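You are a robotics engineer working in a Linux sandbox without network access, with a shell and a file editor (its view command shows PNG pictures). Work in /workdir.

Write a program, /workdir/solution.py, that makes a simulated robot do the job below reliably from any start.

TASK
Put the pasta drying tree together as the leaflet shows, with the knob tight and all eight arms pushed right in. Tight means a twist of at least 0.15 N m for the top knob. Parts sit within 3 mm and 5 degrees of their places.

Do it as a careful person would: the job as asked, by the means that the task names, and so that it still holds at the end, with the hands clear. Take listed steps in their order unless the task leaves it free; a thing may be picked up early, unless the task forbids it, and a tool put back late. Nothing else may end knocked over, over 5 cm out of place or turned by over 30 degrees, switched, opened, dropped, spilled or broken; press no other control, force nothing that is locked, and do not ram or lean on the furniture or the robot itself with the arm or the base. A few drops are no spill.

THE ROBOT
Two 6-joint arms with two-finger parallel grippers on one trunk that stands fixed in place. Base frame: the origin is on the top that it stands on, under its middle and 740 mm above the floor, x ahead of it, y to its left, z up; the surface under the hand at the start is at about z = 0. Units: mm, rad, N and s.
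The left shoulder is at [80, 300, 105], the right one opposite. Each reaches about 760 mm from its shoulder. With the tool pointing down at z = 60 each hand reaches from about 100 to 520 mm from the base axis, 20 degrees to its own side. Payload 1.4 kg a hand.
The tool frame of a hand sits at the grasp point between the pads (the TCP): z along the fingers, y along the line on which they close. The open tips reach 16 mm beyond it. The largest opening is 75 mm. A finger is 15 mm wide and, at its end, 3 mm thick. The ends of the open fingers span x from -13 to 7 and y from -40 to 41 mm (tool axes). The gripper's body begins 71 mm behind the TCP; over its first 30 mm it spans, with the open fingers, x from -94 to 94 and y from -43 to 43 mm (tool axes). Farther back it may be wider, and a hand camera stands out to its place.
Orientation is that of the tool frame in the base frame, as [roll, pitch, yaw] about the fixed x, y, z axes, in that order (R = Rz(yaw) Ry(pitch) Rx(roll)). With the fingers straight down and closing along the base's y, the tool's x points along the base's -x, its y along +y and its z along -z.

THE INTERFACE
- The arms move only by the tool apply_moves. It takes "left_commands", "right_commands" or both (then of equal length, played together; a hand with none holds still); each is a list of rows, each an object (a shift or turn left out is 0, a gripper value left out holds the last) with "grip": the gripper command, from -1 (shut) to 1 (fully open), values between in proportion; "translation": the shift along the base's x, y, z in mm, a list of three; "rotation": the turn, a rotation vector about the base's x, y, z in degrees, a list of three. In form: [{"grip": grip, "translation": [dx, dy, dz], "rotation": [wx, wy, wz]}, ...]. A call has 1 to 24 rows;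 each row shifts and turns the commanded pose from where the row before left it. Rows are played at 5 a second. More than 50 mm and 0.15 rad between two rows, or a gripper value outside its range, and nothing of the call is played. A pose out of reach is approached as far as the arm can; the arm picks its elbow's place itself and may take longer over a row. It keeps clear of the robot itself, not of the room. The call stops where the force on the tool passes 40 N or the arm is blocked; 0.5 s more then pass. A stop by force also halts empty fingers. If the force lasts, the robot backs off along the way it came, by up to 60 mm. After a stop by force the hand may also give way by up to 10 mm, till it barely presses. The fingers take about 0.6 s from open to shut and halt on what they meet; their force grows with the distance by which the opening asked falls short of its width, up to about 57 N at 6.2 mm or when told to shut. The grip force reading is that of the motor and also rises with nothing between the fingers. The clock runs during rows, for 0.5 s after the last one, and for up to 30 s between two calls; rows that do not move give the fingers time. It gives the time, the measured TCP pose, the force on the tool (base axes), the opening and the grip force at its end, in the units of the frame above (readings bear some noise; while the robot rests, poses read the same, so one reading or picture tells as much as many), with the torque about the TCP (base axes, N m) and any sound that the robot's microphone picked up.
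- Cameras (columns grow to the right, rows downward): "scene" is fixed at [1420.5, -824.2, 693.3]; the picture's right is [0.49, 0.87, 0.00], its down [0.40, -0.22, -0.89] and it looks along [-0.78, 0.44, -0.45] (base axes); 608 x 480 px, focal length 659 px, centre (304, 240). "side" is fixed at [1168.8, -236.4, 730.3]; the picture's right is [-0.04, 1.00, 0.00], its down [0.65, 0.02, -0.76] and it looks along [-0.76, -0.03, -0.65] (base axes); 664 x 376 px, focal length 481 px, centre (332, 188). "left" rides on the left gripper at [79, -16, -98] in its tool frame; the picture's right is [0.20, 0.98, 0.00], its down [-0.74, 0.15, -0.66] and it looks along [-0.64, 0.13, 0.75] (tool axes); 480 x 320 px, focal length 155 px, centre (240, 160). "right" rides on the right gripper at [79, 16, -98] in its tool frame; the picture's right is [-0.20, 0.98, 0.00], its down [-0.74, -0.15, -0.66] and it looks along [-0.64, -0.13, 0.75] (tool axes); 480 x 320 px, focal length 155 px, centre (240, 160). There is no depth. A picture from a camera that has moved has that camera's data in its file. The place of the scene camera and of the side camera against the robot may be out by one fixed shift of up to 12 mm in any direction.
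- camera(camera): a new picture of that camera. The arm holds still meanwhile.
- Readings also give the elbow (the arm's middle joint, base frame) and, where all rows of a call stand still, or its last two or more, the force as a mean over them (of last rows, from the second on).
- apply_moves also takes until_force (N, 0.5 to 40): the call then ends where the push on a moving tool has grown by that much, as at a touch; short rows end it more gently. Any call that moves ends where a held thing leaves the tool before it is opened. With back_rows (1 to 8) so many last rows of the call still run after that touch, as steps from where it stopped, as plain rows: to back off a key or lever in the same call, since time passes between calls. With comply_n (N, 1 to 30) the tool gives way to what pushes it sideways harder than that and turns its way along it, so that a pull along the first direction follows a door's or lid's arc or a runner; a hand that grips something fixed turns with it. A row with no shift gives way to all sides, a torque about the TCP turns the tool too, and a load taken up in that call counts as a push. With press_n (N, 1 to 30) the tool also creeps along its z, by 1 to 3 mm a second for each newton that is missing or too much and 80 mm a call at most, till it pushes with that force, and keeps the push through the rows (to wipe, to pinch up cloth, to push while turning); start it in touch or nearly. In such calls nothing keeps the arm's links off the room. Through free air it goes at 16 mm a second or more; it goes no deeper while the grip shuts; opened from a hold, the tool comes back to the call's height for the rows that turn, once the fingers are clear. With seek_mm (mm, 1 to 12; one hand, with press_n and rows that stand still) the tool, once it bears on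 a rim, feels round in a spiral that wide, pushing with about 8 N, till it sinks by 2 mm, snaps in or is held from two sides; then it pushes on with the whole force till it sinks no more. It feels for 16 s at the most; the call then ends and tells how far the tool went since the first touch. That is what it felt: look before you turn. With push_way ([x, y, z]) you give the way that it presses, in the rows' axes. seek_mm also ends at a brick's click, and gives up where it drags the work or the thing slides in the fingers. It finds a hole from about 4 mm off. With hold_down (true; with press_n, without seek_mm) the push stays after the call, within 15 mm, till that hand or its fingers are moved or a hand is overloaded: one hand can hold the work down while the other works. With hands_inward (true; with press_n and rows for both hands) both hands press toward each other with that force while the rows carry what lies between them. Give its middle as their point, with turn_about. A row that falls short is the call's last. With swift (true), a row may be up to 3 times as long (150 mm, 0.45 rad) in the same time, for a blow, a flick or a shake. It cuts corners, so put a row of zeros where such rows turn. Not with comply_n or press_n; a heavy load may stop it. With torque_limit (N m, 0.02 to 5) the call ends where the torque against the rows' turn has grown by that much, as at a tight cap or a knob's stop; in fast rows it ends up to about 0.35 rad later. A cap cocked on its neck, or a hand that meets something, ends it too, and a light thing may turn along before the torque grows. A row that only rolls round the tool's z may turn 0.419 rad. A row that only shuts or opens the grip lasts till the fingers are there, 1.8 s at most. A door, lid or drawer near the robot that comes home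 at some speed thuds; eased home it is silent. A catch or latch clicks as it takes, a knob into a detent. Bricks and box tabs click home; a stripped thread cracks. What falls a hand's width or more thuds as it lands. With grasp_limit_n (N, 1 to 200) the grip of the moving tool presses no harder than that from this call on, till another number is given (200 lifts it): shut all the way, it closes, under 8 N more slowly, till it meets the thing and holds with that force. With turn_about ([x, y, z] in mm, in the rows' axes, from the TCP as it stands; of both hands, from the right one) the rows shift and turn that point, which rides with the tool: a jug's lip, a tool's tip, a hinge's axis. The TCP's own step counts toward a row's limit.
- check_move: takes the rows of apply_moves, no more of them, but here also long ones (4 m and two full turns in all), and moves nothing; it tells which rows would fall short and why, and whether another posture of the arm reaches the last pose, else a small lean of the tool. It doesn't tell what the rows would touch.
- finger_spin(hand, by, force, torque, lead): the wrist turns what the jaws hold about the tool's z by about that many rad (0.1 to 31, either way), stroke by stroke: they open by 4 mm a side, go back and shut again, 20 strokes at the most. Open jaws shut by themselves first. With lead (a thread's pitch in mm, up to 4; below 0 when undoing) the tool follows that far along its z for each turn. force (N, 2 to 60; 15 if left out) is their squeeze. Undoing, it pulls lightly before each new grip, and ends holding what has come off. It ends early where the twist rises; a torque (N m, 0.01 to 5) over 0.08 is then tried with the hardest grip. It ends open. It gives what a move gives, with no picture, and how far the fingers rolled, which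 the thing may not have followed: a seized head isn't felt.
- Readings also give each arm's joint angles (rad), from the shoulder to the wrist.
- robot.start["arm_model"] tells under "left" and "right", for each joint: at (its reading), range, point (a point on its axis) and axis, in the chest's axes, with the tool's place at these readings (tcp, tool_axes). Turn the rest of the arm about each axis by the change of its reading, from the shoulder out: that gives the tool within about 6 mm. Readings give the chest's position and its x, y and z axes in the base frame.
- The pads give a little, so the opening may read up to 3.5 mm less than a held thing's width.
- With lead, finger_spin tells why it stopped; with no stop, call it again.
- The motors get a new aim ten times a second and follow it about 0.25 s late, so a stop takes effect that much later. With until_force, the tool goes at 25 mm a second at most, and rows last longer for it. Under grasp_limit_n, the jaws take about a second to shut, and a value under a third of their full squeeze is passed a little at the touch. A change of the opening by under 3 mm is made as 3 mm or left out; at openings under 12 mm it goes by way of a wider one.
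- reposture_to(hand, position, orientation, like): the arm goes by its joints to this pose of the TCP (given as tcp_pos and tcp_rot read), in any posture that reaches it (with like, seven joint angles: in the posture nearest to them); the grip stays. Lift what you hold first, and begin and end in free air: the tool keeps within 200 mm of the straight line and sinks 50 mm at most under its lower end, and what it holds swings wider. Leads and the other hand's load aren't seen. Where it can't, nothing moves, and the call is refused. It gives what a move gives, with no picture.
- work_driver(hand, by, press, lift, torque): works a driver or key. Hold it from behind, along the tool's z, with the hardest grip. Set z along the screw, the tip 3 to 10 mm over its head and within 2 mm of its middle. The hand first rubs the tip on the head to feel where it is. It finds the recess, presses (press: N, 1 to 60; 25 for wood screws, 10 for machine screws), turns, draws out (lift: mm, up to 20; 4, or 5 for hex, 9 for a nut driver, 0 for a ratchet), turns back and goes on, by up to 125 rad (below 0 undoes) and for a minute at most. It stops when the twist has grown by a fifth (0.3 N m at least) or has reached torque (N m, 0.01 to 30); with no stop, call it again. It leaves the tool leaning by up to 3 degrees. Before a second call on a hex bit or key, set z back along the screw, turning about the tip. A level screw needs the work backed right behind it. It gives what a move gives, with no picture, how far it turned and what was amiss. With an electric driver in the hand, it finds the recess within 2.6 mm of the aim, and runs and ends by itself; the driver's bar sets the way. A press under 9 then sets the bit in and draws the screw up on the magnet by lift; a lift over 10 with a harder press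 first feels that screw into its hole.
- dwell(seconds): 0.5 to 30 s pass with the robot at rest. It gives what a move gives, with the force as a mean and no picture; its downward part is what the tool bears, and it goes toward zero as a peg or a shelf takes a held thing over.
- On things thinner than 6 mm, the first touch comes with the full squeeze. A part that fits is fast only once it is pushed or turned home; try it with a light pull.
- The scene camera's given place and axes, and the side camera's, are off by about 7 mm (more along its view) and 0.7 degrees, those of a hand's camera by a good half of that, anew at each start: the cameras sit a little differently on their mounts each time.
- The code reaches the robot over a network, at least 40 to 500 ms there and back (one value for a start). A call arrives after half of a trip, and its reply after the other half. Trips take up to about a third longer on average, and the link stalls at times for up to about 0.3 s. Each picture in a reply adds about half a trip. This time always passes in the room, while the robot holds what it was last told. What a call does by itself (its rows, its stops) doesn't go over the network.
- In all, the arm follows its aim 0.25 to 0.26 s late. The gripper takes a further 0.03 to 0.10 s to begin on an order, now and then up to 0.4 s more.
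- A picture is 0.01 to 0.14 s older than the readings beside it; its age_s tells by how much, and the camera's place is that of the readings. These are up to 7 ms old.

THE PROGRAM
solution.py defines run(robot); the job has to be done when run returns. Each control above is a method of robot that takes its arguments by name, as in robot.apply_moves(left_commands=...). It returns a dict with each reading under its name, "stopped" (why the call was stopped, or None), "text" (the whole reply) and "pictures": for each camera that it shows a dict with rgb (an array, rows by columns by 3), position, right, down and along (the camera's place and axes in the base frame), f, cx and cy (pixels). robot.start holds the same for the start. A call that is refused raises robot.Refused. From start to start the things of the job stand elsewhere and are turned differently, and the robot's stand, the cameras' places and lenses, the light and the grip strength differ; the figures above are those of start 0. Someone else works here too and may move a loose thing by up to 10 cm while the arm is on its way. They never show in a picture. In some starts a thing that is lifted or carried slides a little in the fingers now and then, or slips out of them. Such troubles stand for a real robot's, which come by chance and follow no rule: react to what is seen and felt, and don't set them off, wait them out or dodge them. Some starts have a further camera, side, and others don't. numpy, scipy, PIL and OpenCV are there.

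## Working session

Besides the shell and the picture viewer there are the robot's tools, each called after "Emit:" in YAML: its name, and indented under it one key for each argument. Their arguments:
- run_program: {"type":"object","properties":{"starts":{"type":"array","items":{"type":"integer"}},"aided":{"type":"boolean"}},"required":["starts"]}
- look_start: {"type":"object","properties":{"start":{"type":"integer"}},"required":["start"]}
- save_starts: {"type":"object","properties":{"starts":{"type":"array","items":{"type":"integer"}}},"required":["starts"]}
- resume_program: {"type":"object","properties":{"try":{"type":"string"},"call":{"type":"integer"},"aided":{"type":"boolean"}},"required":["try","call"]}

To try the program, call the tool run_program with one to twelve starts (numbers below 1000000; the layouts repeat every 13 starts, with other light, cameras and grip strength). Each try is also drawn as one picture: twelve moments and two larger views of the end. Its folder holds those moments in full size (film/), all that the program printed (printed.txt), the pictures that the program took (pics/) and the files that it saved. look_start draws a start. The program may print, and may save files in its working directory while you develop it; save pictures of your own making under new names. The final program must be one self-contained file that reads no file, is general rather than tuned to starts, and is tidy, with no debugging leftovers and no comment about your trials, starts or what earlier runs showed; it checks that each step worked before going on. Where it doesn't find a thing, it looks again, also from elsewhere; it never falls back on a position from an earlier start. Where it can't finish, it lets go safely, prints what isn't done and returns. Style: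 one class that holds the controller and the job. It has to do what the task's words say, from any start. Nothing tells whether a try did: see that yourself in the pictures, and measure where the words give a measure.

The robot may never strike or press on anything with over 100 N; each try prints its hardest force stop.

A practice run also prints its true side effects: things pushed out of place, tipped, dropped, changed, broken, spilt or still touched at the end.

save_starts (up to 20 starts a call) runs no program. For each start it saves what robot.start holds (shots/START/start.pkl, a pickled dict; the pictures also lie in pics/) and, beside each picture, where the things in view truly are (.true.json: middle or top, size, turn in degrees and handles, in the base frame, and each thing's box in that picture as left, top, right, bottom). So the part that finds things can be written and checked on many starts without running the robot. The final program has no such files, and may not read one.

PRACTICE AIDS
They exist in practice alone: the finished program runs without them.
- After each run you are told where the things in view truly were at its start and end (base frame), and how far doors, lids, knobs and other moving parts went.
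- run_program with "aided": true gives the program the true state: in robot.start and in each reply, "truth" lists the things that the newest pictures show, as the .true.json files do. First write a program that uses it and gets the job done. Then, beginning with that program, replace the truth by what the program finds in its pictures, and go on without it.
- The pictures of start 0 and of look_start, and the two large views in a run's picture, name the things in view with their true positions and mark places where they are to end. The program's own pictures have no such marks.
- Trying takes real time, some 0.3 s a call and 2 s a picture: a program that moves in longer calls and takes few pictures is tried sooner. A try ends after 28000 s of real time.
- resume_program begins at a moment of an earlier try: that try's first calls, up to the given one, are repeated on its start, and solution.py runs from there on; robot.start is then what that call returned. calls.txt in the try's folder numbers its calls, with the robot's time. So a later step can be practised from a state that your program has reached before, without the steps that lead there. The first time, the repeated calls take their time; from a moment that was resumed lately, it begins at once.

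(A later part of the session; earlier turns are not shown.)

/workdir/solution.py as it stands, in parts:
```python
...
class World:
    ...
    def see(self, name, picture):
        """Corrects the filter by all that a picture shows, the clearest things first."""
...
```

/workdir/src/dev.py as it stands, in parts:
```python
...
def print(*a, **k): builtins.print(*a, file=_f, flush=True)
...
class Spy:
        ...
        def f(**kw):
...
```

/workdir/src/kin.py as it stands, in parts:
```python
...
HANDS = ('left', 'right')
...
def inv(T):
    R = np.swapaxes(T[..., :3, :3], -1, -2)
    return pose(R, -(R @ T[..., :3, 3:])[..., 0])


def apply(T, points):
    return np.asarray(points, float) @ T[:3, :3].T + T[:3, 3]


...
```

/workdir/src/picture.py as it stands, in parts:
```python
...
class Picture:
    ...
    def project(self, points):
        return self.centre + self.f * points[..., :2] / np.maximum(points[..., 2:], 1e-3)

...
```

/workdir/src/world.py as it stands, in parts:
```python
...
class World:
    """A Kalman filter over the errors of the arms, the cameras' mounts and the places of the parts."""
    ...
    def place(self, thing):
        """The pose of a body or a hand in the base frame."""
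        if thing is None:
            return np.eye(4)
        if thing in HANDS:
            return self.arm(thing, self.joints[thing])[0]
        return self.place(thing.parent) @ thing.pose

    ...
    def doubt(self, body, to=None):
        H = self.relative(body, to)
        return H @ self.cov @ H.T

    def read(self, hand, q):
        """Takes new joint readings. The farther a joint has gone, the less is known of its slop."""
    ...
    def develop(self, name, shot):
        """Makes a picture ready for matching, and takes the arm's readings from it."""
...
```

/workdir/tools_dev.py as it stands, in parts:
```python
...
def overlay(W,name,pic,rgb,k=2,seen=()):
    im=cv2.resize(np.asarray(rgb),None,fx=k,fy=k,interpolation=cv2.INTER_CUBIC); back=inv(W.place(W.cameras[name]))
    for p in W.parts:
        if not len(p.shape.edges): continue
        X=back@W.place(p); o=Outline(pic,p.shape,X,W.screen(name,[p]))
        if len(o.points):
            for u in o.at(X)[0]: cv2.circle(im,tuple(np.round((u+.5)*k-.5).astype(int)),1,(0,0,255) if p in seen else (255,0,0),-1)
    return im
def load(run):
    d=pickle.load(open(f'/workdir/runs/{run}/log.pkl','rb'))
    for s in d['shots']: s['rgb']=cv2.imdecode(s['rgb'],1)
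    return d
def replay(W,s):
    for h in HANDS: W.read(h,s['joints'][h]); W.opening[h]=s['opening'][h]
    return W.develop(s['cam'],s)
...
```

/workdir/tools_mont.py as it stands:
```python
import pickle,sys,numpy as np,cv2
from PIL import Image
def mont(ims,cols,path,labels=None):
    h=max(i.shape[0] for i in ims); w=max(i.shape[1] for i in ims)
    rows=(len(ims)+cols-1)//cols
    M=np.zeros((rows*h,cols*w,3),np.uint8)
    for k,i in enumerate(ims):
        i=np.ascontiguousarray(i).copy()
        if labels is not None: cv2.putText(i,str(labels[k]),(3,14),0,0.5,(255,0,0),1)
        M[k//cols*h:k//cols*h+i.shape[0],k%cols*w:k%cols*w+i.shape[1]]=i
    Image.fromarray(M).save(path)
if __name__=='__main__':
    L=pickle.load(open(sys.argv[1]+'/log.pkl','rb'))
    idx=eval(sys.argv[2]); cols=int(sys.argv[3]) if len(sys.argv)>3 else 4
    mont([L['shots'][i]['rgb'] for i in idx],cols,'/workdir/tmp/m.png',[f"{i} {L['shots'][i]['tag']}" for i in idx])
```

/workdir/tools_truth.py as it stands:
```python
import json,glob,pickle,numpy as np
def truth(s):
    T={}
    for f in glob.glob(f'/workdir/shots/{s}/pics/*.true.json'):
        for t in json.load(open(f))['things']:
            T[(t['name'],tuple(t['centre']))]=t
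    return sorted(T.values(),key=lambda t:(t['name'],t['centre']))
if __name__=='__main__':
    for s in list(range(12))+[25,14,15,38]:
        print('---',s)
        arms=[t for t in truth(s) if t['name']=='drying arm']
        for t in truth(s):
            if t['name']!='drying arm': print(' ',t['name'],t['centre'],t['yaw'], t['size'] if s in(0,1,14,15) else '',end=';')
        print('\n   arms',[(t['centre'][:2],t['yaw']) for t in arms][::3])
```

```bash
cd /workdir; cat src/dev.py src/x4.py src/x5.py; cat tools_dev.py; cat tmp/surv.py; cat mk.sh lg py
```

```text
import builtins, pickle, time, os, sys, traceback, copy
_f = open('log.txt', 'w')
np.set_printoptions(precision=2, suppress=True, linewidth=200)
def print(*a, **k): builtins.print(*a, file=_f, flush=True)
U = np.array([1, 1, 1, 57.3, 57.3, 57.3])
NAMES={'lower cross foot':'lower foot','upper cross foot':'upper foot','pasta tree post':'post','pale hub':'pale hub','dark hub':'dark hub','spacer collar':'collar','top knob':'knob','drying arm':'dowel'}

class Spy:
    """logs all calls"""
    def __init__(self, robot):
        self.robot = robot; self.start = robot.start; self.log = []; self.shots = []; self.plays = []; self.n = 0; self.truth = robot.start.get('truth'); self.owner = None; self.Refused = robot.Refused; self.t = 0; self.wall = 0
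    def __getattr__(self, name):
        if name.startswith('__'): raise AttributeError(name)
        def f(**kw):
            t0 = time.time(); r = getattr(self.robot, name)(**kw); self.n += 1; self.wall += time.time() - t0
            if r.get('truth'): self.truth = r['truth']
            self.t = r.get('time', self.t)
            self.log.append((name, {k: v for k, v in r.items() if k != 'pictures'}))
            extra = [l for l in r['text'].split('\n') if l and not l.startswith(('left_', 'right_', 'time', 'chest', 'taken', 'every row')) and 'joints allow' not in l]
            if r.get('stopped') or (extra and name != 'camera'): print('  |', self.n, name, r.get('stopped'), extra)
            if name == 'camera':
                w = self.owner.world; p = r['pictures'][kw['camera']]
                self.shots.append(dict(p, rgb=cv2.imencode('.png', np.asarray(p['rgb']))[1], cam=kw['camera'], n=self.n, joints=dict(w.joints), opening=dict(w.opening), truth=r.get('truth')))
            return r
        return f

class DevPickler(pickle.Pickler):
    def persistent_id(self, o):
        if isinstance(o, type) and globals().get(o.__name__) is o and o.__name__ in ('Shape', 'Body', 'World', 'Room', 'Picture', 'Spy', 'Dev'): return o.__name__
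    def reducer_override(self, o):
        if type(o).__name__ in ('Shape', 'Body', 'World', 'Room', 'Picture'): return object.__new__, (type(o),), o.__dict__
        return NotImplemented
class DevUnpickler(pickle.Unpickler):
    def persistent_load(self, n): return globals()[n]

class Dev(Assembler):
    def __init__(self, robot):
        spy = Spy(robot); super().__init__(spy); spy.owner = self; self.t0 = time.time(); self.c0 = time.process_time()
    def say(self, *a): print('[%d #%d t=%.0f]' % (self.robot.n, len(self.robot.shots), self.robot.t), *a)
    def snap(self, camera):
        self.flush(); p = super().snap(camera); self.pending = (camera, p, self.robot.shots[-1]); return p
    def call(self, name, **kw):
        self.flush(); return super().call(name, **kw)
    def play(self, commands, **kw):
        q0 = dict(self.world.joints); super().play(commands, **kw)
        for h, c in commands.items(): self.robot.plays.append((h, q0[h], c, self.world.joints[h], self.held[h] and self.held[h].name, self.robot.n))
    def flush(self):
        if getattr(self, 'pending', None):
            c, pic, shot = self.pending; self.pending = None; W = self.world; back = inv(W.place(W.cameras[c]))
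            shot['camera'] = inv(back); shot['parts'] = [(p.name, W.place(p), p.seen == W.looks, p.missed == W.looks) for p in W.parts]
    def checkpoint(self, tag):
        self.flush()
        with open(f'ck_{tag}.pkl', 'wb') as f: DevPickler(f).dump(({k: v for k, v in self.__dict__.items() if k not in ('robot', 'reply', 't0', 'c0')}, self.robot.n))
        self.say('CHECKPOINT', tag, 'wall %.0f robot %.0f cpu %.0f' % (time.time() - self.t0, self.robot.wall, time.process_time() - self.c0))
    def restore(self, path):
        state, n = DevUnpickler(open(path, 'rb')).load(); self.__dict__.update(state); self.robot.n = n
    def save(self):
        self.flush(); self.say('END wall %.0f robot %.0f cpu %.0f' % (time.time() - self.t0, self.robot.wall, time.process_time() - self.c0))
        pickle.dump({'log': self.robot.log, 'shots': self.robot.shots, 'plays': self.robot.plays, 'start': self.robot.start}, open('log.pkl', 'wb'))
    def true(self, name):
        return [(t['centre'], t['yaw'], t.get('tilt')) for t in self.robot.truth or () if NAMES.get(t['name']) == name]
    def cheat(self):
        SH={'lower foot':foot_shape(False),'upper foot':foot_shape(True),'post':post_shape(),'pale hub':hub_shape('pale',0),'dark hub':hub_shape('dark',np.pi/4),'collar':collar_shape(),'knob':knob_shape(),'dowel':dowel_shape()}
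        for t in self.robot.truth:
            n=NAMES.get(t['name'])
            if not n: continue
            c=np.array(t['centre']);R=rz(t['yaw']*DEG)
            T=moved(R@rx(-np.pi/2),c-150*(R@rx(-np.pi/2))[:3,2]) if n=='post' else moved(R@rx(np.pi/2),c) if n=='dowel' else moved(R,[c[0],c[1],0])
            b=self.world.add(n,SH[n],T,sigmas(0.2,0.1)); self.world.loosen(b,sigmas((2,2,0),(0,0,1.5)),pose(p=c))
            if n=='dowel': self.dowels.append(b)
            else: self.part[n]=b
        self.racks=[]
        for g in (self.dowels[:4],self.dowels[4:]):
            T=moved(g[0].pose@rx(-np.pi/2),0); T[:3,3]=np.mean([b.pose[:3,3] for b in g],0)*[1,1,0]
            self.racks.append(self.world.add('rack',rack_shape(),T,sigmas(0.2,0.1)))
    def resync(self, run, call):
        L = pickle.load(open(f'/workdir/runs/{run}/log.pkl', 'rb'))
        for h, q0, c, q1, held, n in L['plays']:
            if n <= call: self.aim[h] = fk(h, c[-1])
        self.robot.n = call
        for h in HANDS: self.world.read(h, ik(h, read_pose(self.reply, h))); self.world.opening[h] = self.reply[h + '_gripper_width']
    def truth_in(self, hub, socket):
        h = [t for t in self.robot.truth or () if NAMES.get(t['name']) == hub.name]
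        if not h: return ''
        c = np.array(h[0]['centre']); e = (self.world.place(hub) @ socket @ shift(z=70))[:3, 3]
        t = min((t for t in self.robot.truth if t['name'] == 'drying arm'), key=lambda t: norm(np.array(t['centre']) - e), default=None)
        return t and 'TRUE depth %.1f dowel %s %s %s hub %s %s %s' % (114 - norm(np.array(t['centre']) - c), t['centre'], t['yaw'], t['tilt'], h[0]['centre'], h[0]['yaw'], h[0]['tilt'])

def run(robot):
    d = Dev(robot)
    try:
        for c, shot in robot.start['pictures'].items():
            p = d.world.develop(c, shot); d.world.see(c, p)
            if c not in HANDS: d.room.note(c, p)
        for h in HANDS: d.rise(h)
        for c in d.world.cameras: d.look(c)
        d.survey()
    except Exception:
        print(traceback.format_exc())
    finally:
        d.save()

def run(robot):
    d = Dev(robot)
    try:
        d.restore('/workdir/runs/016_start4/ck_screwed.pkl'); W = d.world
        knob, post = d.part['knob'], d.part['post']
        grasps = shift(z=22) @ ry(np.pi - np.arange(50, 95, 10) * DEG)
        d.park('right')
        hand = 'left'
        A = inv(W.place(knob)) @ d.arc(hand, W.place(knob), grasps, [knob], 56)
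        G = (post.shape.symmetries[:, None] @ post.shape.grasps[0]).reshape(-1, 4, 4)
        T = W.place(post) @ G
        cost = d.strain('right', np.array([T, T @ shift(z=-58)]), 50, d.room.scene([post]))
        room = np.full(len(T), 0.0); ok = np.isfinite(cost)
        room[ok] = d.room.clearance('right', ik('right', T[ok]), 50, None, others=[d.arm_at(hand, W.place(knob) @ A[::4])])
        k = np.argmin(cost + 10 * ramp(room, 45, 20) + np.tile(post.shape.grasps[2], 4))
        d.say('hold', cost[k], room[k], G[k], ik('right', T[k]) / DEG)
        d.travel('right', ik('right', T[k] @ shift(z=-58))); d.grip('right', 50); d.look('right')
        t = W.place(post) @ G[k]; d.approach('right', t, 24 * t[:3, 2]); d.settle('right', t, rounds=1); d.say(d.grip('right', 0, 40))
        d.travel(hand, ik(hand, W.place(knob) @ A[0] @ shift(z=-58))); d.look(hand)
        d.slide(hand, W.place(knob) @ A[0]); d.settle(hand, W.place(knob) @ A[0], rounds=1); d.look(hand)
        def tell(tag, k):
            d.call('dwell', seconds=1); m = d.reply[hand + '_moment']; f = d.reply[hand + '_ft_force']
            b = untwist(inv(W.place(knob) @ A[k]) @ W.place(hand)) * U
            d.snap('scene')
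            d.say(tag, k, b, m, f, d.reply['right_moment'], d.true('knob'), d.true('post'), d.true('lower foot'))
        for stroke in range(2):
            d.grip(hand, 0, 200); tell('grip', 0)
            for k in range(0, len(A) - 3, 3):
                d.slide(hand, *(W.place(knob) @ A[k + 1:k + 4]), pace=30); tell('turn', k + 3)
            d.grip(hand, 56); tell('open', k + 3)
            d.slide(hand, *(W.place(knob) @ A[k + 2::-1]), pace=40)
        d.slide(hand, W.place(hand) @ shift(z=-58))
    except Exception:
        print(traceback.format_exc())
    finally:
        d.save()
import pickle,time,sys
import numpy as np
U=np.array([1,1,1,57.3,57.3,57.3])
for _f in ('kin','shapes','picture','finder','world','room'): exec(compile(open(f'/workdir/src/{_f}.py').read(),f'/workdir/src/{_f}.py','exec'))
from tools_mont import mont
from tools_truth import truth
np.set_printoptions(precision=2,suppress=True,linewidth=200)
NAMES={'lower cross foot':'lower foot','upper cross foot':'upper foot','pasta tree post':'post','pale hub':'pale hub','dark hub':'dark hub','spacer collar':'collar','top knob':'knob','drying arm':'dowel'}
def true_pose(t):
    c=np.array(t['centre']);R=rz(t['yaw']*DEG)
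    if t['name']=='pasta tree post': R=R@rx(-np.pi/2); return moved(R,c-150*R[:3,2])
    if t['name']=='drying arm': return moved(R@rx(np.pi/2),c)
    return moved(R,[c[0],c[1],0])
def overlay(W,name,pic,rgb,k=2,seen=()):
    im=cv2.resize(np.asarray(rgb),None,fx=k,fy=k,interpolation=cv2.INTER_CUBIC); back=inv(W.place(W.cameras[name]))
    for p in W.parts:
        if not len(p.shape.edges): continue
        X=back@W.place(p); o=Outline(pic,p.shape,X,W.screen(name,[p]))
        if len(o.points):
            for u in o.at(X)[0]: cv2.circle(im,tuple(np.round((u+.5)*k-.5).astype(int)),1,(0,0,255) if p in seen else (255,0,0),-1)
    return im
def load(run):
    d=pickle.load(open(f'/workdir/runs/{run}/log.pkl','rb'))
    for s in d['shots']: s['rgb']=cv2.imdecode(s['rgb'],1)
    return d
def replay(W,s):
    for h in HANDS: W.read(h,s['joints'][h]); W.opening[h]=s['opening'][h]
    return W.develop(s['cam'],s)
def showmap(R,T=()):
    im=np.zeros(R.CELLS+(3,),np.uint8); im[R.table>-5]=(60,140,60); h=R.heights; im[h>0]=np.clip(np.stack([80+h*.6,h*.3,h*.3],-1),0,255)[h>0]
    im=cv2.resize(im,None,fx=2,fy=2,interpolation=cv2.INTER_NEAREST)
    for t in T:
        c=(np.array(t['centre'][:2])-R.CORNER[:2])/5
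        if t['name']=='leaflet': cv2.polylines(im,[np.int32((apply(rz(t['yaw']*DEG),[(210,96,0),(-210,96,0),(-210,-96,0),(210,-96,0)])[:,:2]/5+c)[:,::-1])],True,(255,255,255))
        else: cv2.circle(im,(int(c[1]),int(c[0])),3,(255,255,0),-1)
    return im[::-1,::-1]
def errors(W,T0):
    """position error of each part against the truth"""
    out=[]
    for t in T0:
        n=NAMES.get(t['name'])
        if not n: continue
        P=true_pose(t); c=[p for p in W.parts if p.name==n]
        if not c: out.append((n,None,None)); continue
        p=min(c,key=lambda p:norm(apply(W.place(p),p.shape.middle)-t['centre']))
        out.append((n,norm(apply(W.place(p),p.shape.middle)-apply(P,p.shape.middle)),(gap(W.place(p)@p.shape.symmetries,P)[1].min()/DEG) if n not in('collar','knob','dowel') else np.arccos(min(1,abs(W.place(p)[:3,2]@P[:3,2])))/DEG))
    return out
exec(open('/workdir/tools_dev.py').read())
v='-v' in sys.argv
for s in [int(a) for a in sys.argv[1:] if a!='-v'] or (0,1,2,3,4,5,6,7,8,9,10,11,25):
    t0=time.time(); L=load(f'031_start{s}' if s!=4 else '011_start4'); W=World(L['start'],np.random.default_rng(0)); R=Room(W,W.rng); ev=[]
    for c in W.cameras:
        p=W.develop(c,L['start']['pictures'][c]); W.see(c,p); ev+=[('s',c)+e for e in W.events]
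        if c not in HANDS: R.note(c,p)
    shots=sorted(L['shots'][:-10],key=lambda sh:sh['cam'] in HANDS)+L['shots'][-10:]
    for i,sh in enumerate(shots):
        p=replay(W,sh); seen=W.see(sh['cam'],p); ev+=[(i,sh['cam'])+e for e in W.events]; R.note(sh['cam'],p)
        if v: print(i,sh['cam'],[(b.name,f) for b,f in W.fits.items() if f])
    R.remap(); E=errors(W,truth(s))
    print('==',s,'%.0fs'%(time.time()-t0),'unfound',[b.name for b in W.bodies if b.shape and not b.root().found],'misses',[(b.name,b.misses) for b in W.parts if b.misses>1],'max err %.1f mm %.1f deg'%(max(e[1] or 0 for e in E),max(e[2] or 0 for e in E)),[(n,round(a,1),round(b,1)) for n,a,b in E if a and (a>9 or b>3)])
    print('   ',[(e[0],e[1][:2],e[2][0],e[3]) for e in ev if e[0]!='s' or e[1] in HANDS or e[2]!='found'])
    if v: [print(e) for e in ev]
#!/bin/bash
cd /workdir/src; cat $(for f in "$@"; do echo $f.py; done) > ../solution.py; python3 -m py_compile ../solution.py
#!/bin/bash
# lg run [from] : compact log
cut -c1-${W:-200} /workdir/runs/$1/log.txt | sed 's/  */ /g; s/np.float64//g' | grep -v '^ *\(File\|~\|self\|\^\|Traceback\)' | tail -n +${2:-1}
#!/bin/bash
PYTHONPATH=$PYTHONPATH:/workdir OMP_NUM_THREADS=1 OPENBLAS_NUM_THREADS=1 exec python3 "$@"
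```

View /workdir/start0/pics/000_side.png

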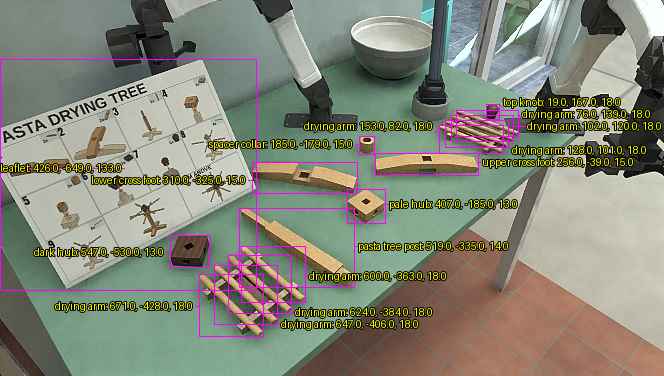

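```bash
cd /workdir; ./py tools_truth.py | cut -c1-330; ls shots runs | tr '\n' ' '
```

```text
--- 0
  dark hub [547.0, -530.0, 13.0] -1.0 [58.0, 58.0, 26.0];  leaflet [426.0, -649.0, 133.0] 134.0 [420.0, 193.0, 265.0];  lower cross foot [310.0, -325.0, 15.0] 78.0 [240.0, 40.0, 30.0];  pale hub [407.0, -185.0, 13.0] -136.0 [58.0, 58.0, 26.0];  pasta tree post [519.0, -335.0, 14.0] 142.0 [28.0, 28.0, 300.0];  spacer collar [185.
   arms [([76.0, 139.0], 144.0), ([153.0, 82.0], 144.0), ([647.0, -406.0], 138.0)]
--- 1
  dark hub [563.0, -647.0, 13.0] -68.0 [58.0, 58.0, 26.0];  dowel rest [629.0, -432.0, 8.0] -102.0 [112.0, 128.0, 17.0];  lower cross foot [453.0, -194.0, 15.0] -29.0 [240.0, 40.0, 30.0];  pale hub [341.0, -339.0, 13.0] -82.0 [58.0, 58.0, 26.0];  pasta tree post [546.0, -340.0, 14.0] 134.0 [28.0, 28.0, 300.0];  spacer collar [27
   arms [([74.0, 142.0], 137.0), ([144.0, 76.0], 137.0), ([644.0, -435.0], 168.0)]
--- 2
  dark hub [554.0, -598.0, 13.0] 165.0 ;  dowel rest [653.0, -408.0, 8.0] -122.0 ;  lower cross foot [414.0, -303.0, 15.0] -148.0 ;  pale hub [473.0, -527.0, 13.0] -131.0 ;  pasta tree post [482.0, -373.0, 14.0] 130.0 ;  spacer collar [144.0, -168.0, 15.0] 134.0 ;  top knob [23.0, 139.0, 18.0] -42.0 ;  upper cross foot [302.0, -
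   arms [([130.0, 107.0], 149.0), ([212.0, 57.0], 149.0), ([666.0, -416.0], 148.0)]
--- 3
  dark hub [502.0, -559.0, 13.0] 147.0 ;  dowel rest [667.0, -380.0, 8.0] -130.0 ;  lower cross foot [392.0, -301.0, 15.0] 78.0 ;  pale hub [550.0, -455.0, 13.0] 141.0 ;  pasta tree post [532.0, -355.0, 14.0] 131.0 ;  spacer collar [424.0, -38.0, 15.0] 12.0 ;  top knob [69.0, 130.0, 18.0] 41.0 ;  upper cross foot [130.0, -145.0,
   arms [([172.0, 94.0], 126.0), ([228.0, 17.0], 126.0), ([679.0, -390.0], 140.0)]
--- 4
  dark hub [138.0, -751.0, 13.0] -150.0 ;  dowel rest [272.0, 104.0, 8.0] -175.0 ;  lower cross foot [258.0, -188.0, 15.0] 29.0 ;  pale hub [210.0, -359.0, 13.0] -81.0 ;  pasta tree post [213.0, -524.0, 14.0] 80.0 ;  spacer collar [104.0, 97.0, 15.0] 165.0 ;  top knob [311.0, 218.0, 18.0] 149.0 ;  upper cross foot [237.0, -33.0,
   arms [([266.0, -639.0], 102.0), ([273.0, -670.0], 102.0), ([280.0, -701.0], 102.0)]
--- 5
  dark hub [527.0, -455.0, 13.0] 129.0 ;  leaflet [283.0, -582.0, 133.0] 136.0 ;  lower cross foot [159.0, -134.0, 15.0] 69.0 ;  pale hub [291.0, -331.0, 13.0] 162.0 ;  pasta tree post [480.0, -370.0, 14.0] 138.0 ;  spacer collar [259.0, -200.0, 15.0] -31.0 ;  top knob [-44.0, 142.0, 18.0] 1.0 ;  upper cross foot [387.0, -218.0,
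   arms [([96.0, 131.0], 160.0), ([187.0, 98.0], 160.0), ([682.0, -396.0], 155.0)]
--- 6
  dark hub [476.0, -547.0, 13.0] 38.0 ;  dowel rest [673.0, -372.0, 8.0] -148.0 ;  lower cross foot [330.0, -207.0, 15.0] 65.0 ;  pale hub [426.0, -310.0, 13.0] 37.0 ;  pasta tree post [540.0, -335.0, 14.0] 132.0 ;  spacer collar [38.0, 131.0, 15.0] 86.0 ;  top knob [-146.0, 61.0, 18.0] -102.0 ;  upper cross foot [175.0, -54.0, 
   arms [([117.0, 116.0], 129.0), ([178.0, 42.0], 129.0), ([681.0, -385.0], 122.0)]
--- 7
  dark hub [690.0, -505.0, 13.0] -110.0 ;  dowel rest [603.0, -349.0, 8.0] -124.0 ;  lower cross foot [275.0, -326.0, 15.0] 51.0 ;  pale hub [586.0, -190.0, 13.0] 31.0 ;  pasta tree post [437.0, -324.0, 14.0] 147.0 ;  spacer collar [47.0, -74.0, 15.0] 118.0 ;  top knob [120.0, 169.0, 18.0] -82.0 ;  upper cross foot [322.0, -97.0
   arms [([188.0, 87.0], 123.0), ([240.0, 6.0], 123.0), ([616.0, -358.0], 146.0)]
--- 8
  dark hub [85.0, -714.0, 13.0] -92.0 ;  dowel rest [291.0, 90.0, 8.0] -177.0 ;  lower cross foot [248.0, -430.0, 15.0] -5.0 ;  pale hub [195.0, -791.0, 13.0] -20.0 ;  pasta tree post [239.0, -550.0, 14.0] 90.0 ;  spacer collar [210.0, -280.0, 15.0] -161.0 ;  top knob [91.0, 145.0, 18.0] -81.0 ;  upper cross foot [268.0, -98.0, 
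   arms [([289.0, 139.0], 93.0), ([293.0, 43.0], 93.0), ([316.0, -659.0], 84.0)]
--- 9
  dark hub [206.0, -441.0, 13.0] -51.0 ;  dowel rest [300.0, 78.0, 8.0] 161.0 ;  lower cross foot [276.0, -209.0, 15.0] 128.0 ;  pale hub [57.0, -655.0, 13.0] 137.0 ;  pasta tree post [249.0, -535.0, 14.0] 93.0 ;  spacer collar [75.0, 51.0, 15.0] 22.0 ;  top knob [124.0, 190.0, 18.0] 4.0 ;  upper cross foot [223.0, -43.0, 15.0] 
   arms [([246.0, -613.0], 106.0), ([273.0, -705.0], 106.0), ([306.0, 94.0], 71.0)]
--- 10
  dark hub [588.0, -515.0, 13.0] -64.0 ;  leaflet [358.0, -617.0, 133.0] 130.0 ;  lower cross foot [321.0, -165.0, 15.0] 42.0 ;  pale hub [427.0, -262.0, 13.0] 176.0 ;  pasta tree post [498.0, -334.0, 14.0] 129.0 ;  spacer collar [99.0, -8.0, 15.0] -31.0 ;  top knob [-51.0, 122.0, 18.0] -76.0 ;  upper cross foot [207.0, -52.0, 1
   arms [([119.0, 168.0], 138.0), ([190.0, 103.0], 138.0), ([709.0, -407.0], 149.0)]
--- 11
  dark hub [602.0, -642.0, 13.0] 57.0 ;  dowel rest [179.0, 104.0, 8.0] -154.0 ;  dowel rest [690.0, -447.0, 8.0] -153.0 ;  lower cross foot [429.0, -132.0, 15.0] 138.0 ;  pale hub [379.0, -335.0, 13.0] -47.0 ;  pasta tree post [520.0, -358.0, 14.0] 127.0 ;  spacer collar [128.0, -167.0, 15.0] 131.0 ;  upper cross foot [245.0, -
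   arms [([158.0, 148.0], 116.0), ([200.0, 62.0], 116.0), ([697.0, -460.0], 117.0)]
--- 25
  dark hub [747.0, -506.0, 13.0] 81.0 ;  leaflet [389.0, -601.0, 133.0] 140.0 ;  lower cross foot [466.0, -240.0, 15.0] 38.0 ;  pale hub [512.0, -472.0, 13.0] 134.0 ;  pasta tree post [532.0, -309.0, 14.0] 129.0 ;  spacer collar [174.0, -214.0, 15.0] 73.0 ;  top knob [-17.0, 236.0, 18.0] 155.0 ;  upper cross foot [320.0, -92.0, 
   arms [([101.0, 117.0], 162.0), ([193.0, 88.0], 162.0), ([666.0, -418.0], 126.0)]
--- 14
  dark hub [563.0, -647.0, 13.0] -68.0 [58.0, 58.0, 26.0];  dowel rest [629.0, -432.0, 8.0] -102.0 [112.0, 128.0, 17.0];  lower cross foot [453.0, -194.0, 15.0] -29.0 [240.0, 40.0, 30.0];  pale hub [341.0, -339.0, 13.0] -82.0 [58.0, 58.0, 26.0];  pasta tree post [546.0, -340.0, 14.0] 134.0 [28.0, 28.0, 300.0];  spacer collar [27
   arms [([74.0, 142.0], 137.0), ([144.0, 76.0], 137.0), ([644.0, -435.0], 168.0)]
--- 15
  dark hub [554.0, -598.0, 13.0] 165.0 [58.0, 58.0, 26.0];  dowel rest [653.0, -408.0, 8.0] -122.0 [112.0, 128.0, 17.0];  lower cross foot [414.0, -303.0, 15.0] -148.0 [240.0, 40.0, 30.0];  pale hub [473.0, -527.0, 13.0] -131.0 [58.0, 58.0, 26.0];  pasta tree post [482.0, -373.0, 14.0] 130.0 [28.0, 28.0, 300.0];  spacer collar [
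   arms [([130.0, 107.0], 149.0), ([212.0, 57.0], 149.0), ([666.0, -416.0], 148.0)]
--- 38
  dark hub [747.0, -506.0, 13.0] 81.0 ;  leaflet [389.0, -601.0, 133.0] 140.0 ;  lower cross foot [466.0, -240.0, 15.0] 38.0 ;  pale hub [512.0, -472.0, 13.0] 134.0 ;  pasta tree post [532.0, -309.0, 14.0] 129.0 ;  spacer collar [174.0, -214.0, 15.0] 73.0 ;  top knob [-17.0, 236.0, 18.0] 155.0 ;  upper cross foot [320.0, -92.0, 
   arms [([101.0, 117.0], 162.0), ([193.0, 88.0], 162.0), ([666.0, -418.0], 126.0)]
runs: 003_start1 004_start4 005_start17 005_start4 006_start4 007_start1 007_start2 008_start1 009_start0 009_start4 010_start0 010_start4 010_start5 011_start0 011_start4 011_start5 012_start4 013_start4 014_start4 015_start4 016_start4 017_start4 018_start4 019_start4 020_start4 021_start4 022_start4 023_start4 024_start4 025_start4 026_start4 027_start4 028_start4 029_start4 030_start4 031_start0 031_start1 031_start10 031_start11 031_start2 031_start25 031_start3 031_start5 031_start6 031_start7 031_start8 031_start9 032_start4 033_start4  shots: 0 1 10 11 14 15 16 17 18 19 2 20 21 22 23 24 25 3 38 4 5 6 7 8 9 
```

```bash
cd /workdir; ./py tmp/surv.py -v 0 2>&1 | cut -c1-420 | sed 's/np.float64//g' | head -60
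```

```text
0 scene [('post', ((0.93), 537)), ('lower foot', ((0.9), 449)), ('upper foot', ((0.99), 362)), ('dark hub', ((0.92), 236)), ('pale hub', ((0.97), 182)), ('collar', ((0.98), 96)), ('dowel', ((0.94), 206)), ('dowel', ((0.97), 201)), ('dowel', ((0.99), 198)), ('dowel', ((0.96), 194)), ('dowel', ((1.0), 130)), ('
1 side [('post', ((0.94), 484)), ('lower foot', ((0.94), 443)), ('upper foot', ((0.97), 387)), ('dark hub', ((0.98), 214)), ('pale hub', ((0.98), 189)), ('collar', ((0.99), 93)), ('dowel', ((0.93), 177)), ('dowel', ((0.91), 172)), ('dowel', ((0.89), 172)), ('dowel', ((0.89), 166)), ('dowel', ((0.87), 135)), (
2 right [('dark hub', ((0.08), 152)), ('post', ((0.16), 62)), ('dowel', ((0.65), 126)), ('dowel', ((0.51), 112)), ('dowel', ((0.43), 108)), ('dowel', ((0.94), 110))]
3 left []
4 right [('post', ((0.57), 38)), ('dark hub', ((0.96), 108)), ('collar', ((0.93), 52)), ('dowel', ((0.86), 22)), ('dowel', ((0.9), 30))]
5 right [('lower foot', ((0.89), 194)), ('post', ((0.84), 219)), ('dark hub', ((0.95), 147)), ('dowel', ((0.97), 106)), ('dowel', ((0.84), 104)), ('dowel', ((0.92), 104)), ('dowel', ((0.83), 100))]
6 right [('lower foot', ((0.69), 476)), ('post', ((0.84), 491)), ('pale hub', ((0.63), 26)), ('dowel', ((0.84), 158)), ('dowel', ((0.73), 160)), ('dowel', ((0.75), 134)), ('dowel', ((0.6), 82))]
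7 right [('upper foot', ((0.91), 123)), ('pale hub', ((0.91), 52)), ('dowel', ((0.92), 140)), ('dowel', ((0.81), 144)), ('dowel', ((0.71), 146)), ('dowel', ((0.01), 153))]
8 right [('post', ((0.9), 292)), ('upper foot', ((0.87), 458)), ('pale hub', ((0.97), 76)), ('collar', ((0.98), 106)), ('dowel', ((0.9), 110)), ('dowel', ((0.85), 52)), ('dowel', ((0.83), 27))]
9 right [('lower foot', ((0.9), 340)), ('post', ((0.91), 288)), ('dark hub', ((0.94), 126)), ('pale hub', ((0.94), 212)), ('upper foot', ((0.9), 230)), ('collar', ((0.96), 138)), ('dowel', ((0.94), 134)), ('dowel', ((0.9), 132)), ('dowel', ((0.91), 129)), ('dowel', ((0.92), 126))]
10 left [('upper foot', ((1.0), 90)), ('lower foot', ((0.97), 164)), ('post', ((0.94), 105)), ('collar', ((1.0), 74)), ('dark hub', ((0.98), 104)), ('dowel', ((0.88), 36)), ('dowel', ((0.0), 58)), ('dowel', ((0.87), 36)), ('dowel', ((0.83), 48)), ('dowel', ((0.75), 57)), ('dowel', ((0.63), 66))]
11 left [('upper foot', ((0.98), 144)), ('lower foot', ((0.96), 357)), ('post', ((0.95), 303)), ('pale hub', ((0.99), 112)), ('collar', ((0.97), 87)), ('knob', ((0.9), 88)), ('dark hub', ((0.96), 126)), ('dowel', ((0.72), 96)), ('dowel', ((0.8), 110)), ('dowel', ((0.65), 123)), ('dowel', ((0.17), 106)), ('dow
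12 left [('upper foot', ((0.88), 390)), ('pale hub', ((0.96), 178)), ('lower foot', ((0.98), 141)), ('post', ((0.93), 177)), ('knob', ((0.95), 90)), ('collar', ((0.97), 134)), ('dowel', ((0.91), 166)), ('dowel', ((0.86), 171)), ('dowel', ((0.73), 174)), ('dowel', ((0.0), 173))]
13 left [('upper foot', ((0.97), 423)), ('pale hub', ((0.94), 147)), ('knob', ((0.94), 72)), ('dowel', ((0.9), 160)), ('dowel', ((0.93), 159)), ('dowel', ((0.84), 156)), ('dowel', ((0.0), 134))]
== 0 8s unfound [] misses [('dowel', 8)] max err 30.6 mm 1.2 deg [('dowel', (9.6), (1.1)), ('dowel', (30.6), (1.2))]
    [(7, 'ri', 'n', 'dowel'), (7, 'ri', 'n', 'dowel'), (10, 'le', 'f', 'knob')]
('s', 'scene', 'found', 'rack', (0.99), False, array([104.76, 103.42,  12.  ]))
('s', 'scene', 'found', 'upper foot', (0.98), False, array([257.68, -51.48,  15.  ]))
('s', 'scene', 'found', 'collar', (0.99), False, array([ 184.7 , -188.78,   15.  ]))
('s', 'scene', 'found', 'lower foot', (0.9), False, array([ 309.3, -328.8,   15. ]))
('s', 'scene', 'found', 'pale hub', (0.97), False, array([ 406.78, -193.97,   13.  ]))
('s', 'scene', 'found', 'post', (0.94), False, array([ 520.32, -341.15,   14.  ]))
('s', 'scene', 'found', 'rack', (0.97), False, array([ 633.73, -402.36,   12.  ]))
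('s', 'scene', 'found', 'dark hub', (0.94), False, array([ 545.67, -536.87,   13.  ]))
(7, 'right', 'nudged', 'dowel', ((0.45), 150), ((0.92), 140), array([14.07, -0.12,  0.75,  0.  , -0.18,  0.02]))
(7, 'right', 'nudged', 'dowel', ((0.57), 142), ((0.81), 144), array([ 2.23, -0.05,  0.85, -0.  ,  0.08,  0.  ]))
(10, 'left', 'found', 'knob', (0.85), False, array([ 18.44, 180.77,  17.5 ]))
```

```bash
cd /workdir; cat > tmp/dbg1.py <<'EOF'
exec(open('/workdir/tools_dev.py').read())
s=int(sys.argv[1]); want=[a for a in sys.argv[2:]]
L=load(f'031_start{s}' if s!=4 else '011_start4'); W=World(L['start'],np.random.default_rng(0)); ims=[]
def show(tag,c,p,rgb,seen):
    print(tag,c,[(b.name[:6],float(f[0]),f[1]) for b,f in W.fits.items() if f], W.events)
    if tag in want:
        im=overlay(W,c,p,rgb,2,seen); ims.append(cv2.resize(im,(960,int(im.shape[0]*960/im.shape[1]))))
for c in W.cameras:
    p=W.develop(c,L['start']['pictures'][c]); seen=W.see(c,p); W.events=[]; show('s'+c,c,p,L['start']['pictures'][c]['rgb'],seen)
shots=sorted(L['shots'][:-10],key=lambda sh:sh['cam'] in HANDS)+L['shots'][-10:]
for i,sh in enumerate(shots):
    p=replay(W,sh); seen=W.see(sh['cam'],p); W.events=[e[:2] for e in W.events]; show(str(i),sh['cam'],p,sh['rgb'],seen)
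    if str(i)==want[-1]: break
cv2.imwrite('tmp/m.png',np.vstack(ims)[...,::-1])
EOF
./py tmp/dbg1.py 0 6 7 | cut -c1-400
```

```text
sscene scene [] []
sside side [('post', 0.95, 483), ('lower ', 0.94, 443), ('upper ', 0.99, 387), ('dark h', 0.97, 214), ('pale h', 0.99, 189), ('collar', 0.98, 93), ('dowel', 0.92, 172), ('dowel', 0.92, 171), ('dowel', 0.87, 172), ('dowel', 0.89, 165), ('dowel', 0.87, 135), ('dowel', 0.86, 134), ('dowel', 0.79, 134), ('dowel', 0.54, 129)] []
sright right [('lower ', 0.96, 551), ('post', 0.69, 158), ('pale h', 0.84, 93)] []
sleft left [] []
0 scene [('post', 0.93, 537), ('lower ', 0.9, 449), ('upper ', 0.99, 362), ('dark h', 0.92, 236), ('pale h', 0.97, 182), ('collar', 0.98, 96), ('dowel', 0.94, 206), ('dowel', 0.97, 201), ('dowel', 0.99, 198), ('dowel', 0.96, 194), ('dowel', 1.0, 130), ('dowel', 1.0, 129), ('dowel', 1.0, 129), ('dowel', 0.54, 126)] []
1 side [('post', 0.94, 484), ('lower ', 0.94, 443), ('upper ', 0.97, 387), ('dark h', 0.98, 214), ('pale h', 0.98, 189), ('collar', 0.99, 93), ('dowel', 0.93, 177), ('dowel', 0.91, 172), ('dowel', 0.89, 172), ('dowel', 0.89, 166), ('dowel', 0.87, 135), ('dowel', 0.87, 135), ('dowel', 0.8, 132), ('dowel', 0.54, 92)] []
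2 right [('dark h', 0.08, 152), ('post', 0.16, 62), ('dowel', 0.65, 126), ('dowel', 0.51, 112), ('dowel', 0.43, 108), ('dowel', 0.94, 110)] []
3 left [] []
4 right [('post', 0.57, 38), ('dark h', 0.96, 108), ('collar', 0.93, 52), ('dowel', 0.86, 22), ('dowel', 0.9, 30)] []
5 right [('lower ', 0.89, 194), ('post', 0.84, 219), ('dark h', 0.95, 147), ('dowel', 0.97, 106), ('dowel', 0.84, 104), ('dowel', 0.92, 104), ('dowel', 0.83, 100)] []
6 right [('lower ', 0.69, 476), ('post', 0.84, 491), ('pale h', 0.63, 26), ('dowel', 0.84, 158), ('dowel', 0.73, 160), ('dowel', 0.75, 134), ('dowel', 0.6, 82)] []
7 right [('upper ', 0.91, 123), ('pale h', 0.91, 52), ('dowel', 0.92, 140), ('dowel', 0.81, 144), ('dowel', 0.71, 146), ('dowel', 0.01, 153)] [('nudged', 'dowel'), ('nudged', 'dowel')]
```

View /workdir/tmp/m.png

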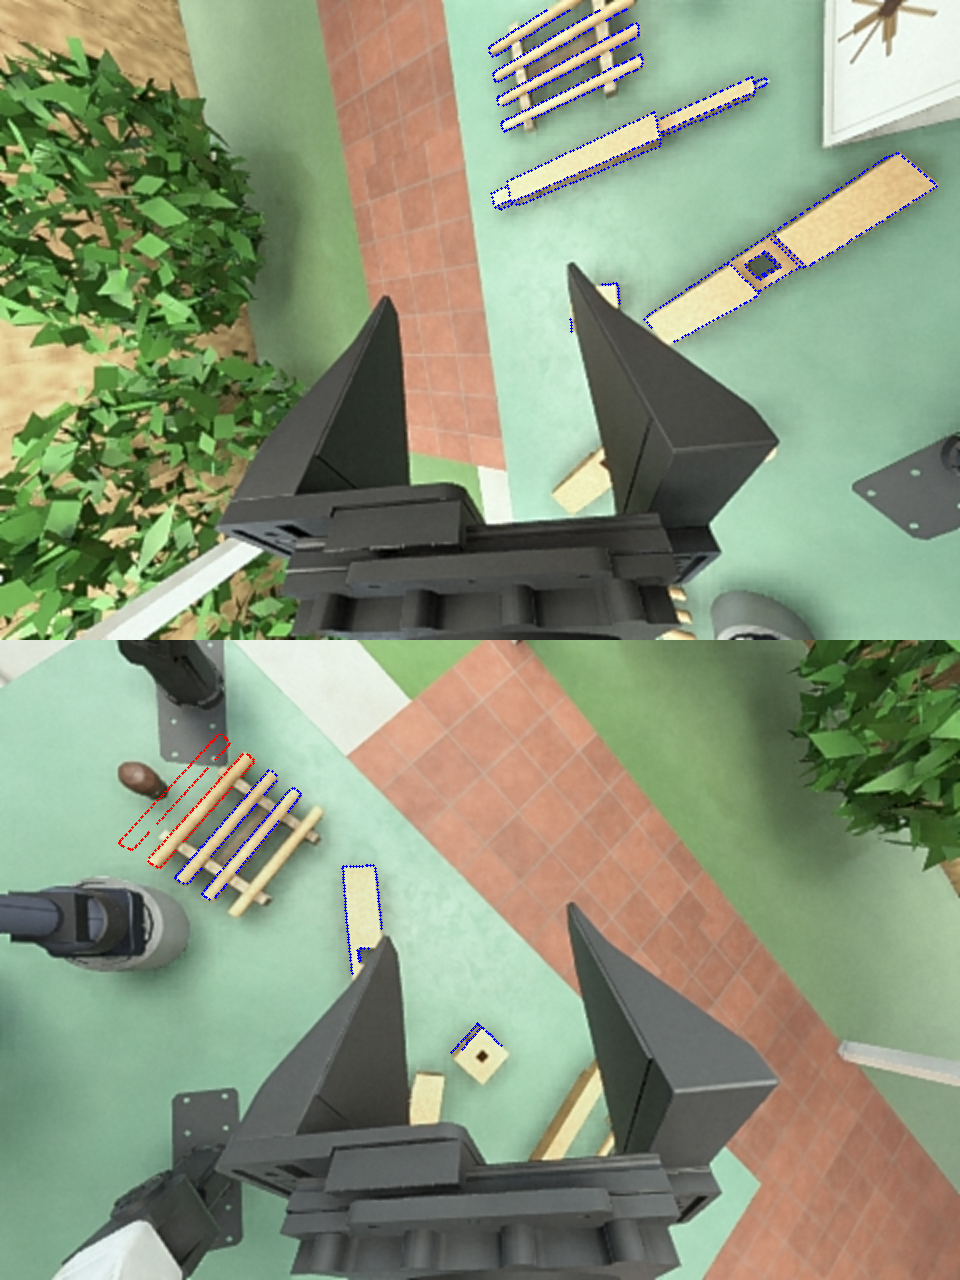

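```bash
cd /workdir; cat > tmp/dbg2.py <<'EOF'
exec(open('/workdir/tools_dev.py').read())
L=load('031_start0'); W=World(L['start'],np.random.default_rng(0)); ims=[]
for c in ('scene','side'):
    sh=L['start']['pictures'][c]; p=W.develop(c,sh); seen=W.see(c,p)
    im=overlay(W,c,p,sh['rgb'],8,seen); u=(p.project(apply(inv(W.place(W.cameras[c])),(110,110,15)))*8).astype(int)
    ims.append(im[u[1]-240:u[1]+240,u[0]-400:u[0]+400])
    print(np.sqrt(np.diag(W.doubt(W.dowels[0].parent)))*U, W.place(W.dowels[0].parent)[:3,3])
cv2.imwrite('tmp/m.png',np.vstack(ims)[...,::-1])
EOF
./py tmp/dbg2.py | cut -c1-400
```

```text
[10.42 12.78  0.36  0.21  0.21  0.97] [114.62 100.82   0.01]
[7.58 9.55 0.36 0.21 0.21 0.64] [102.42 113.14  -0.06]
```

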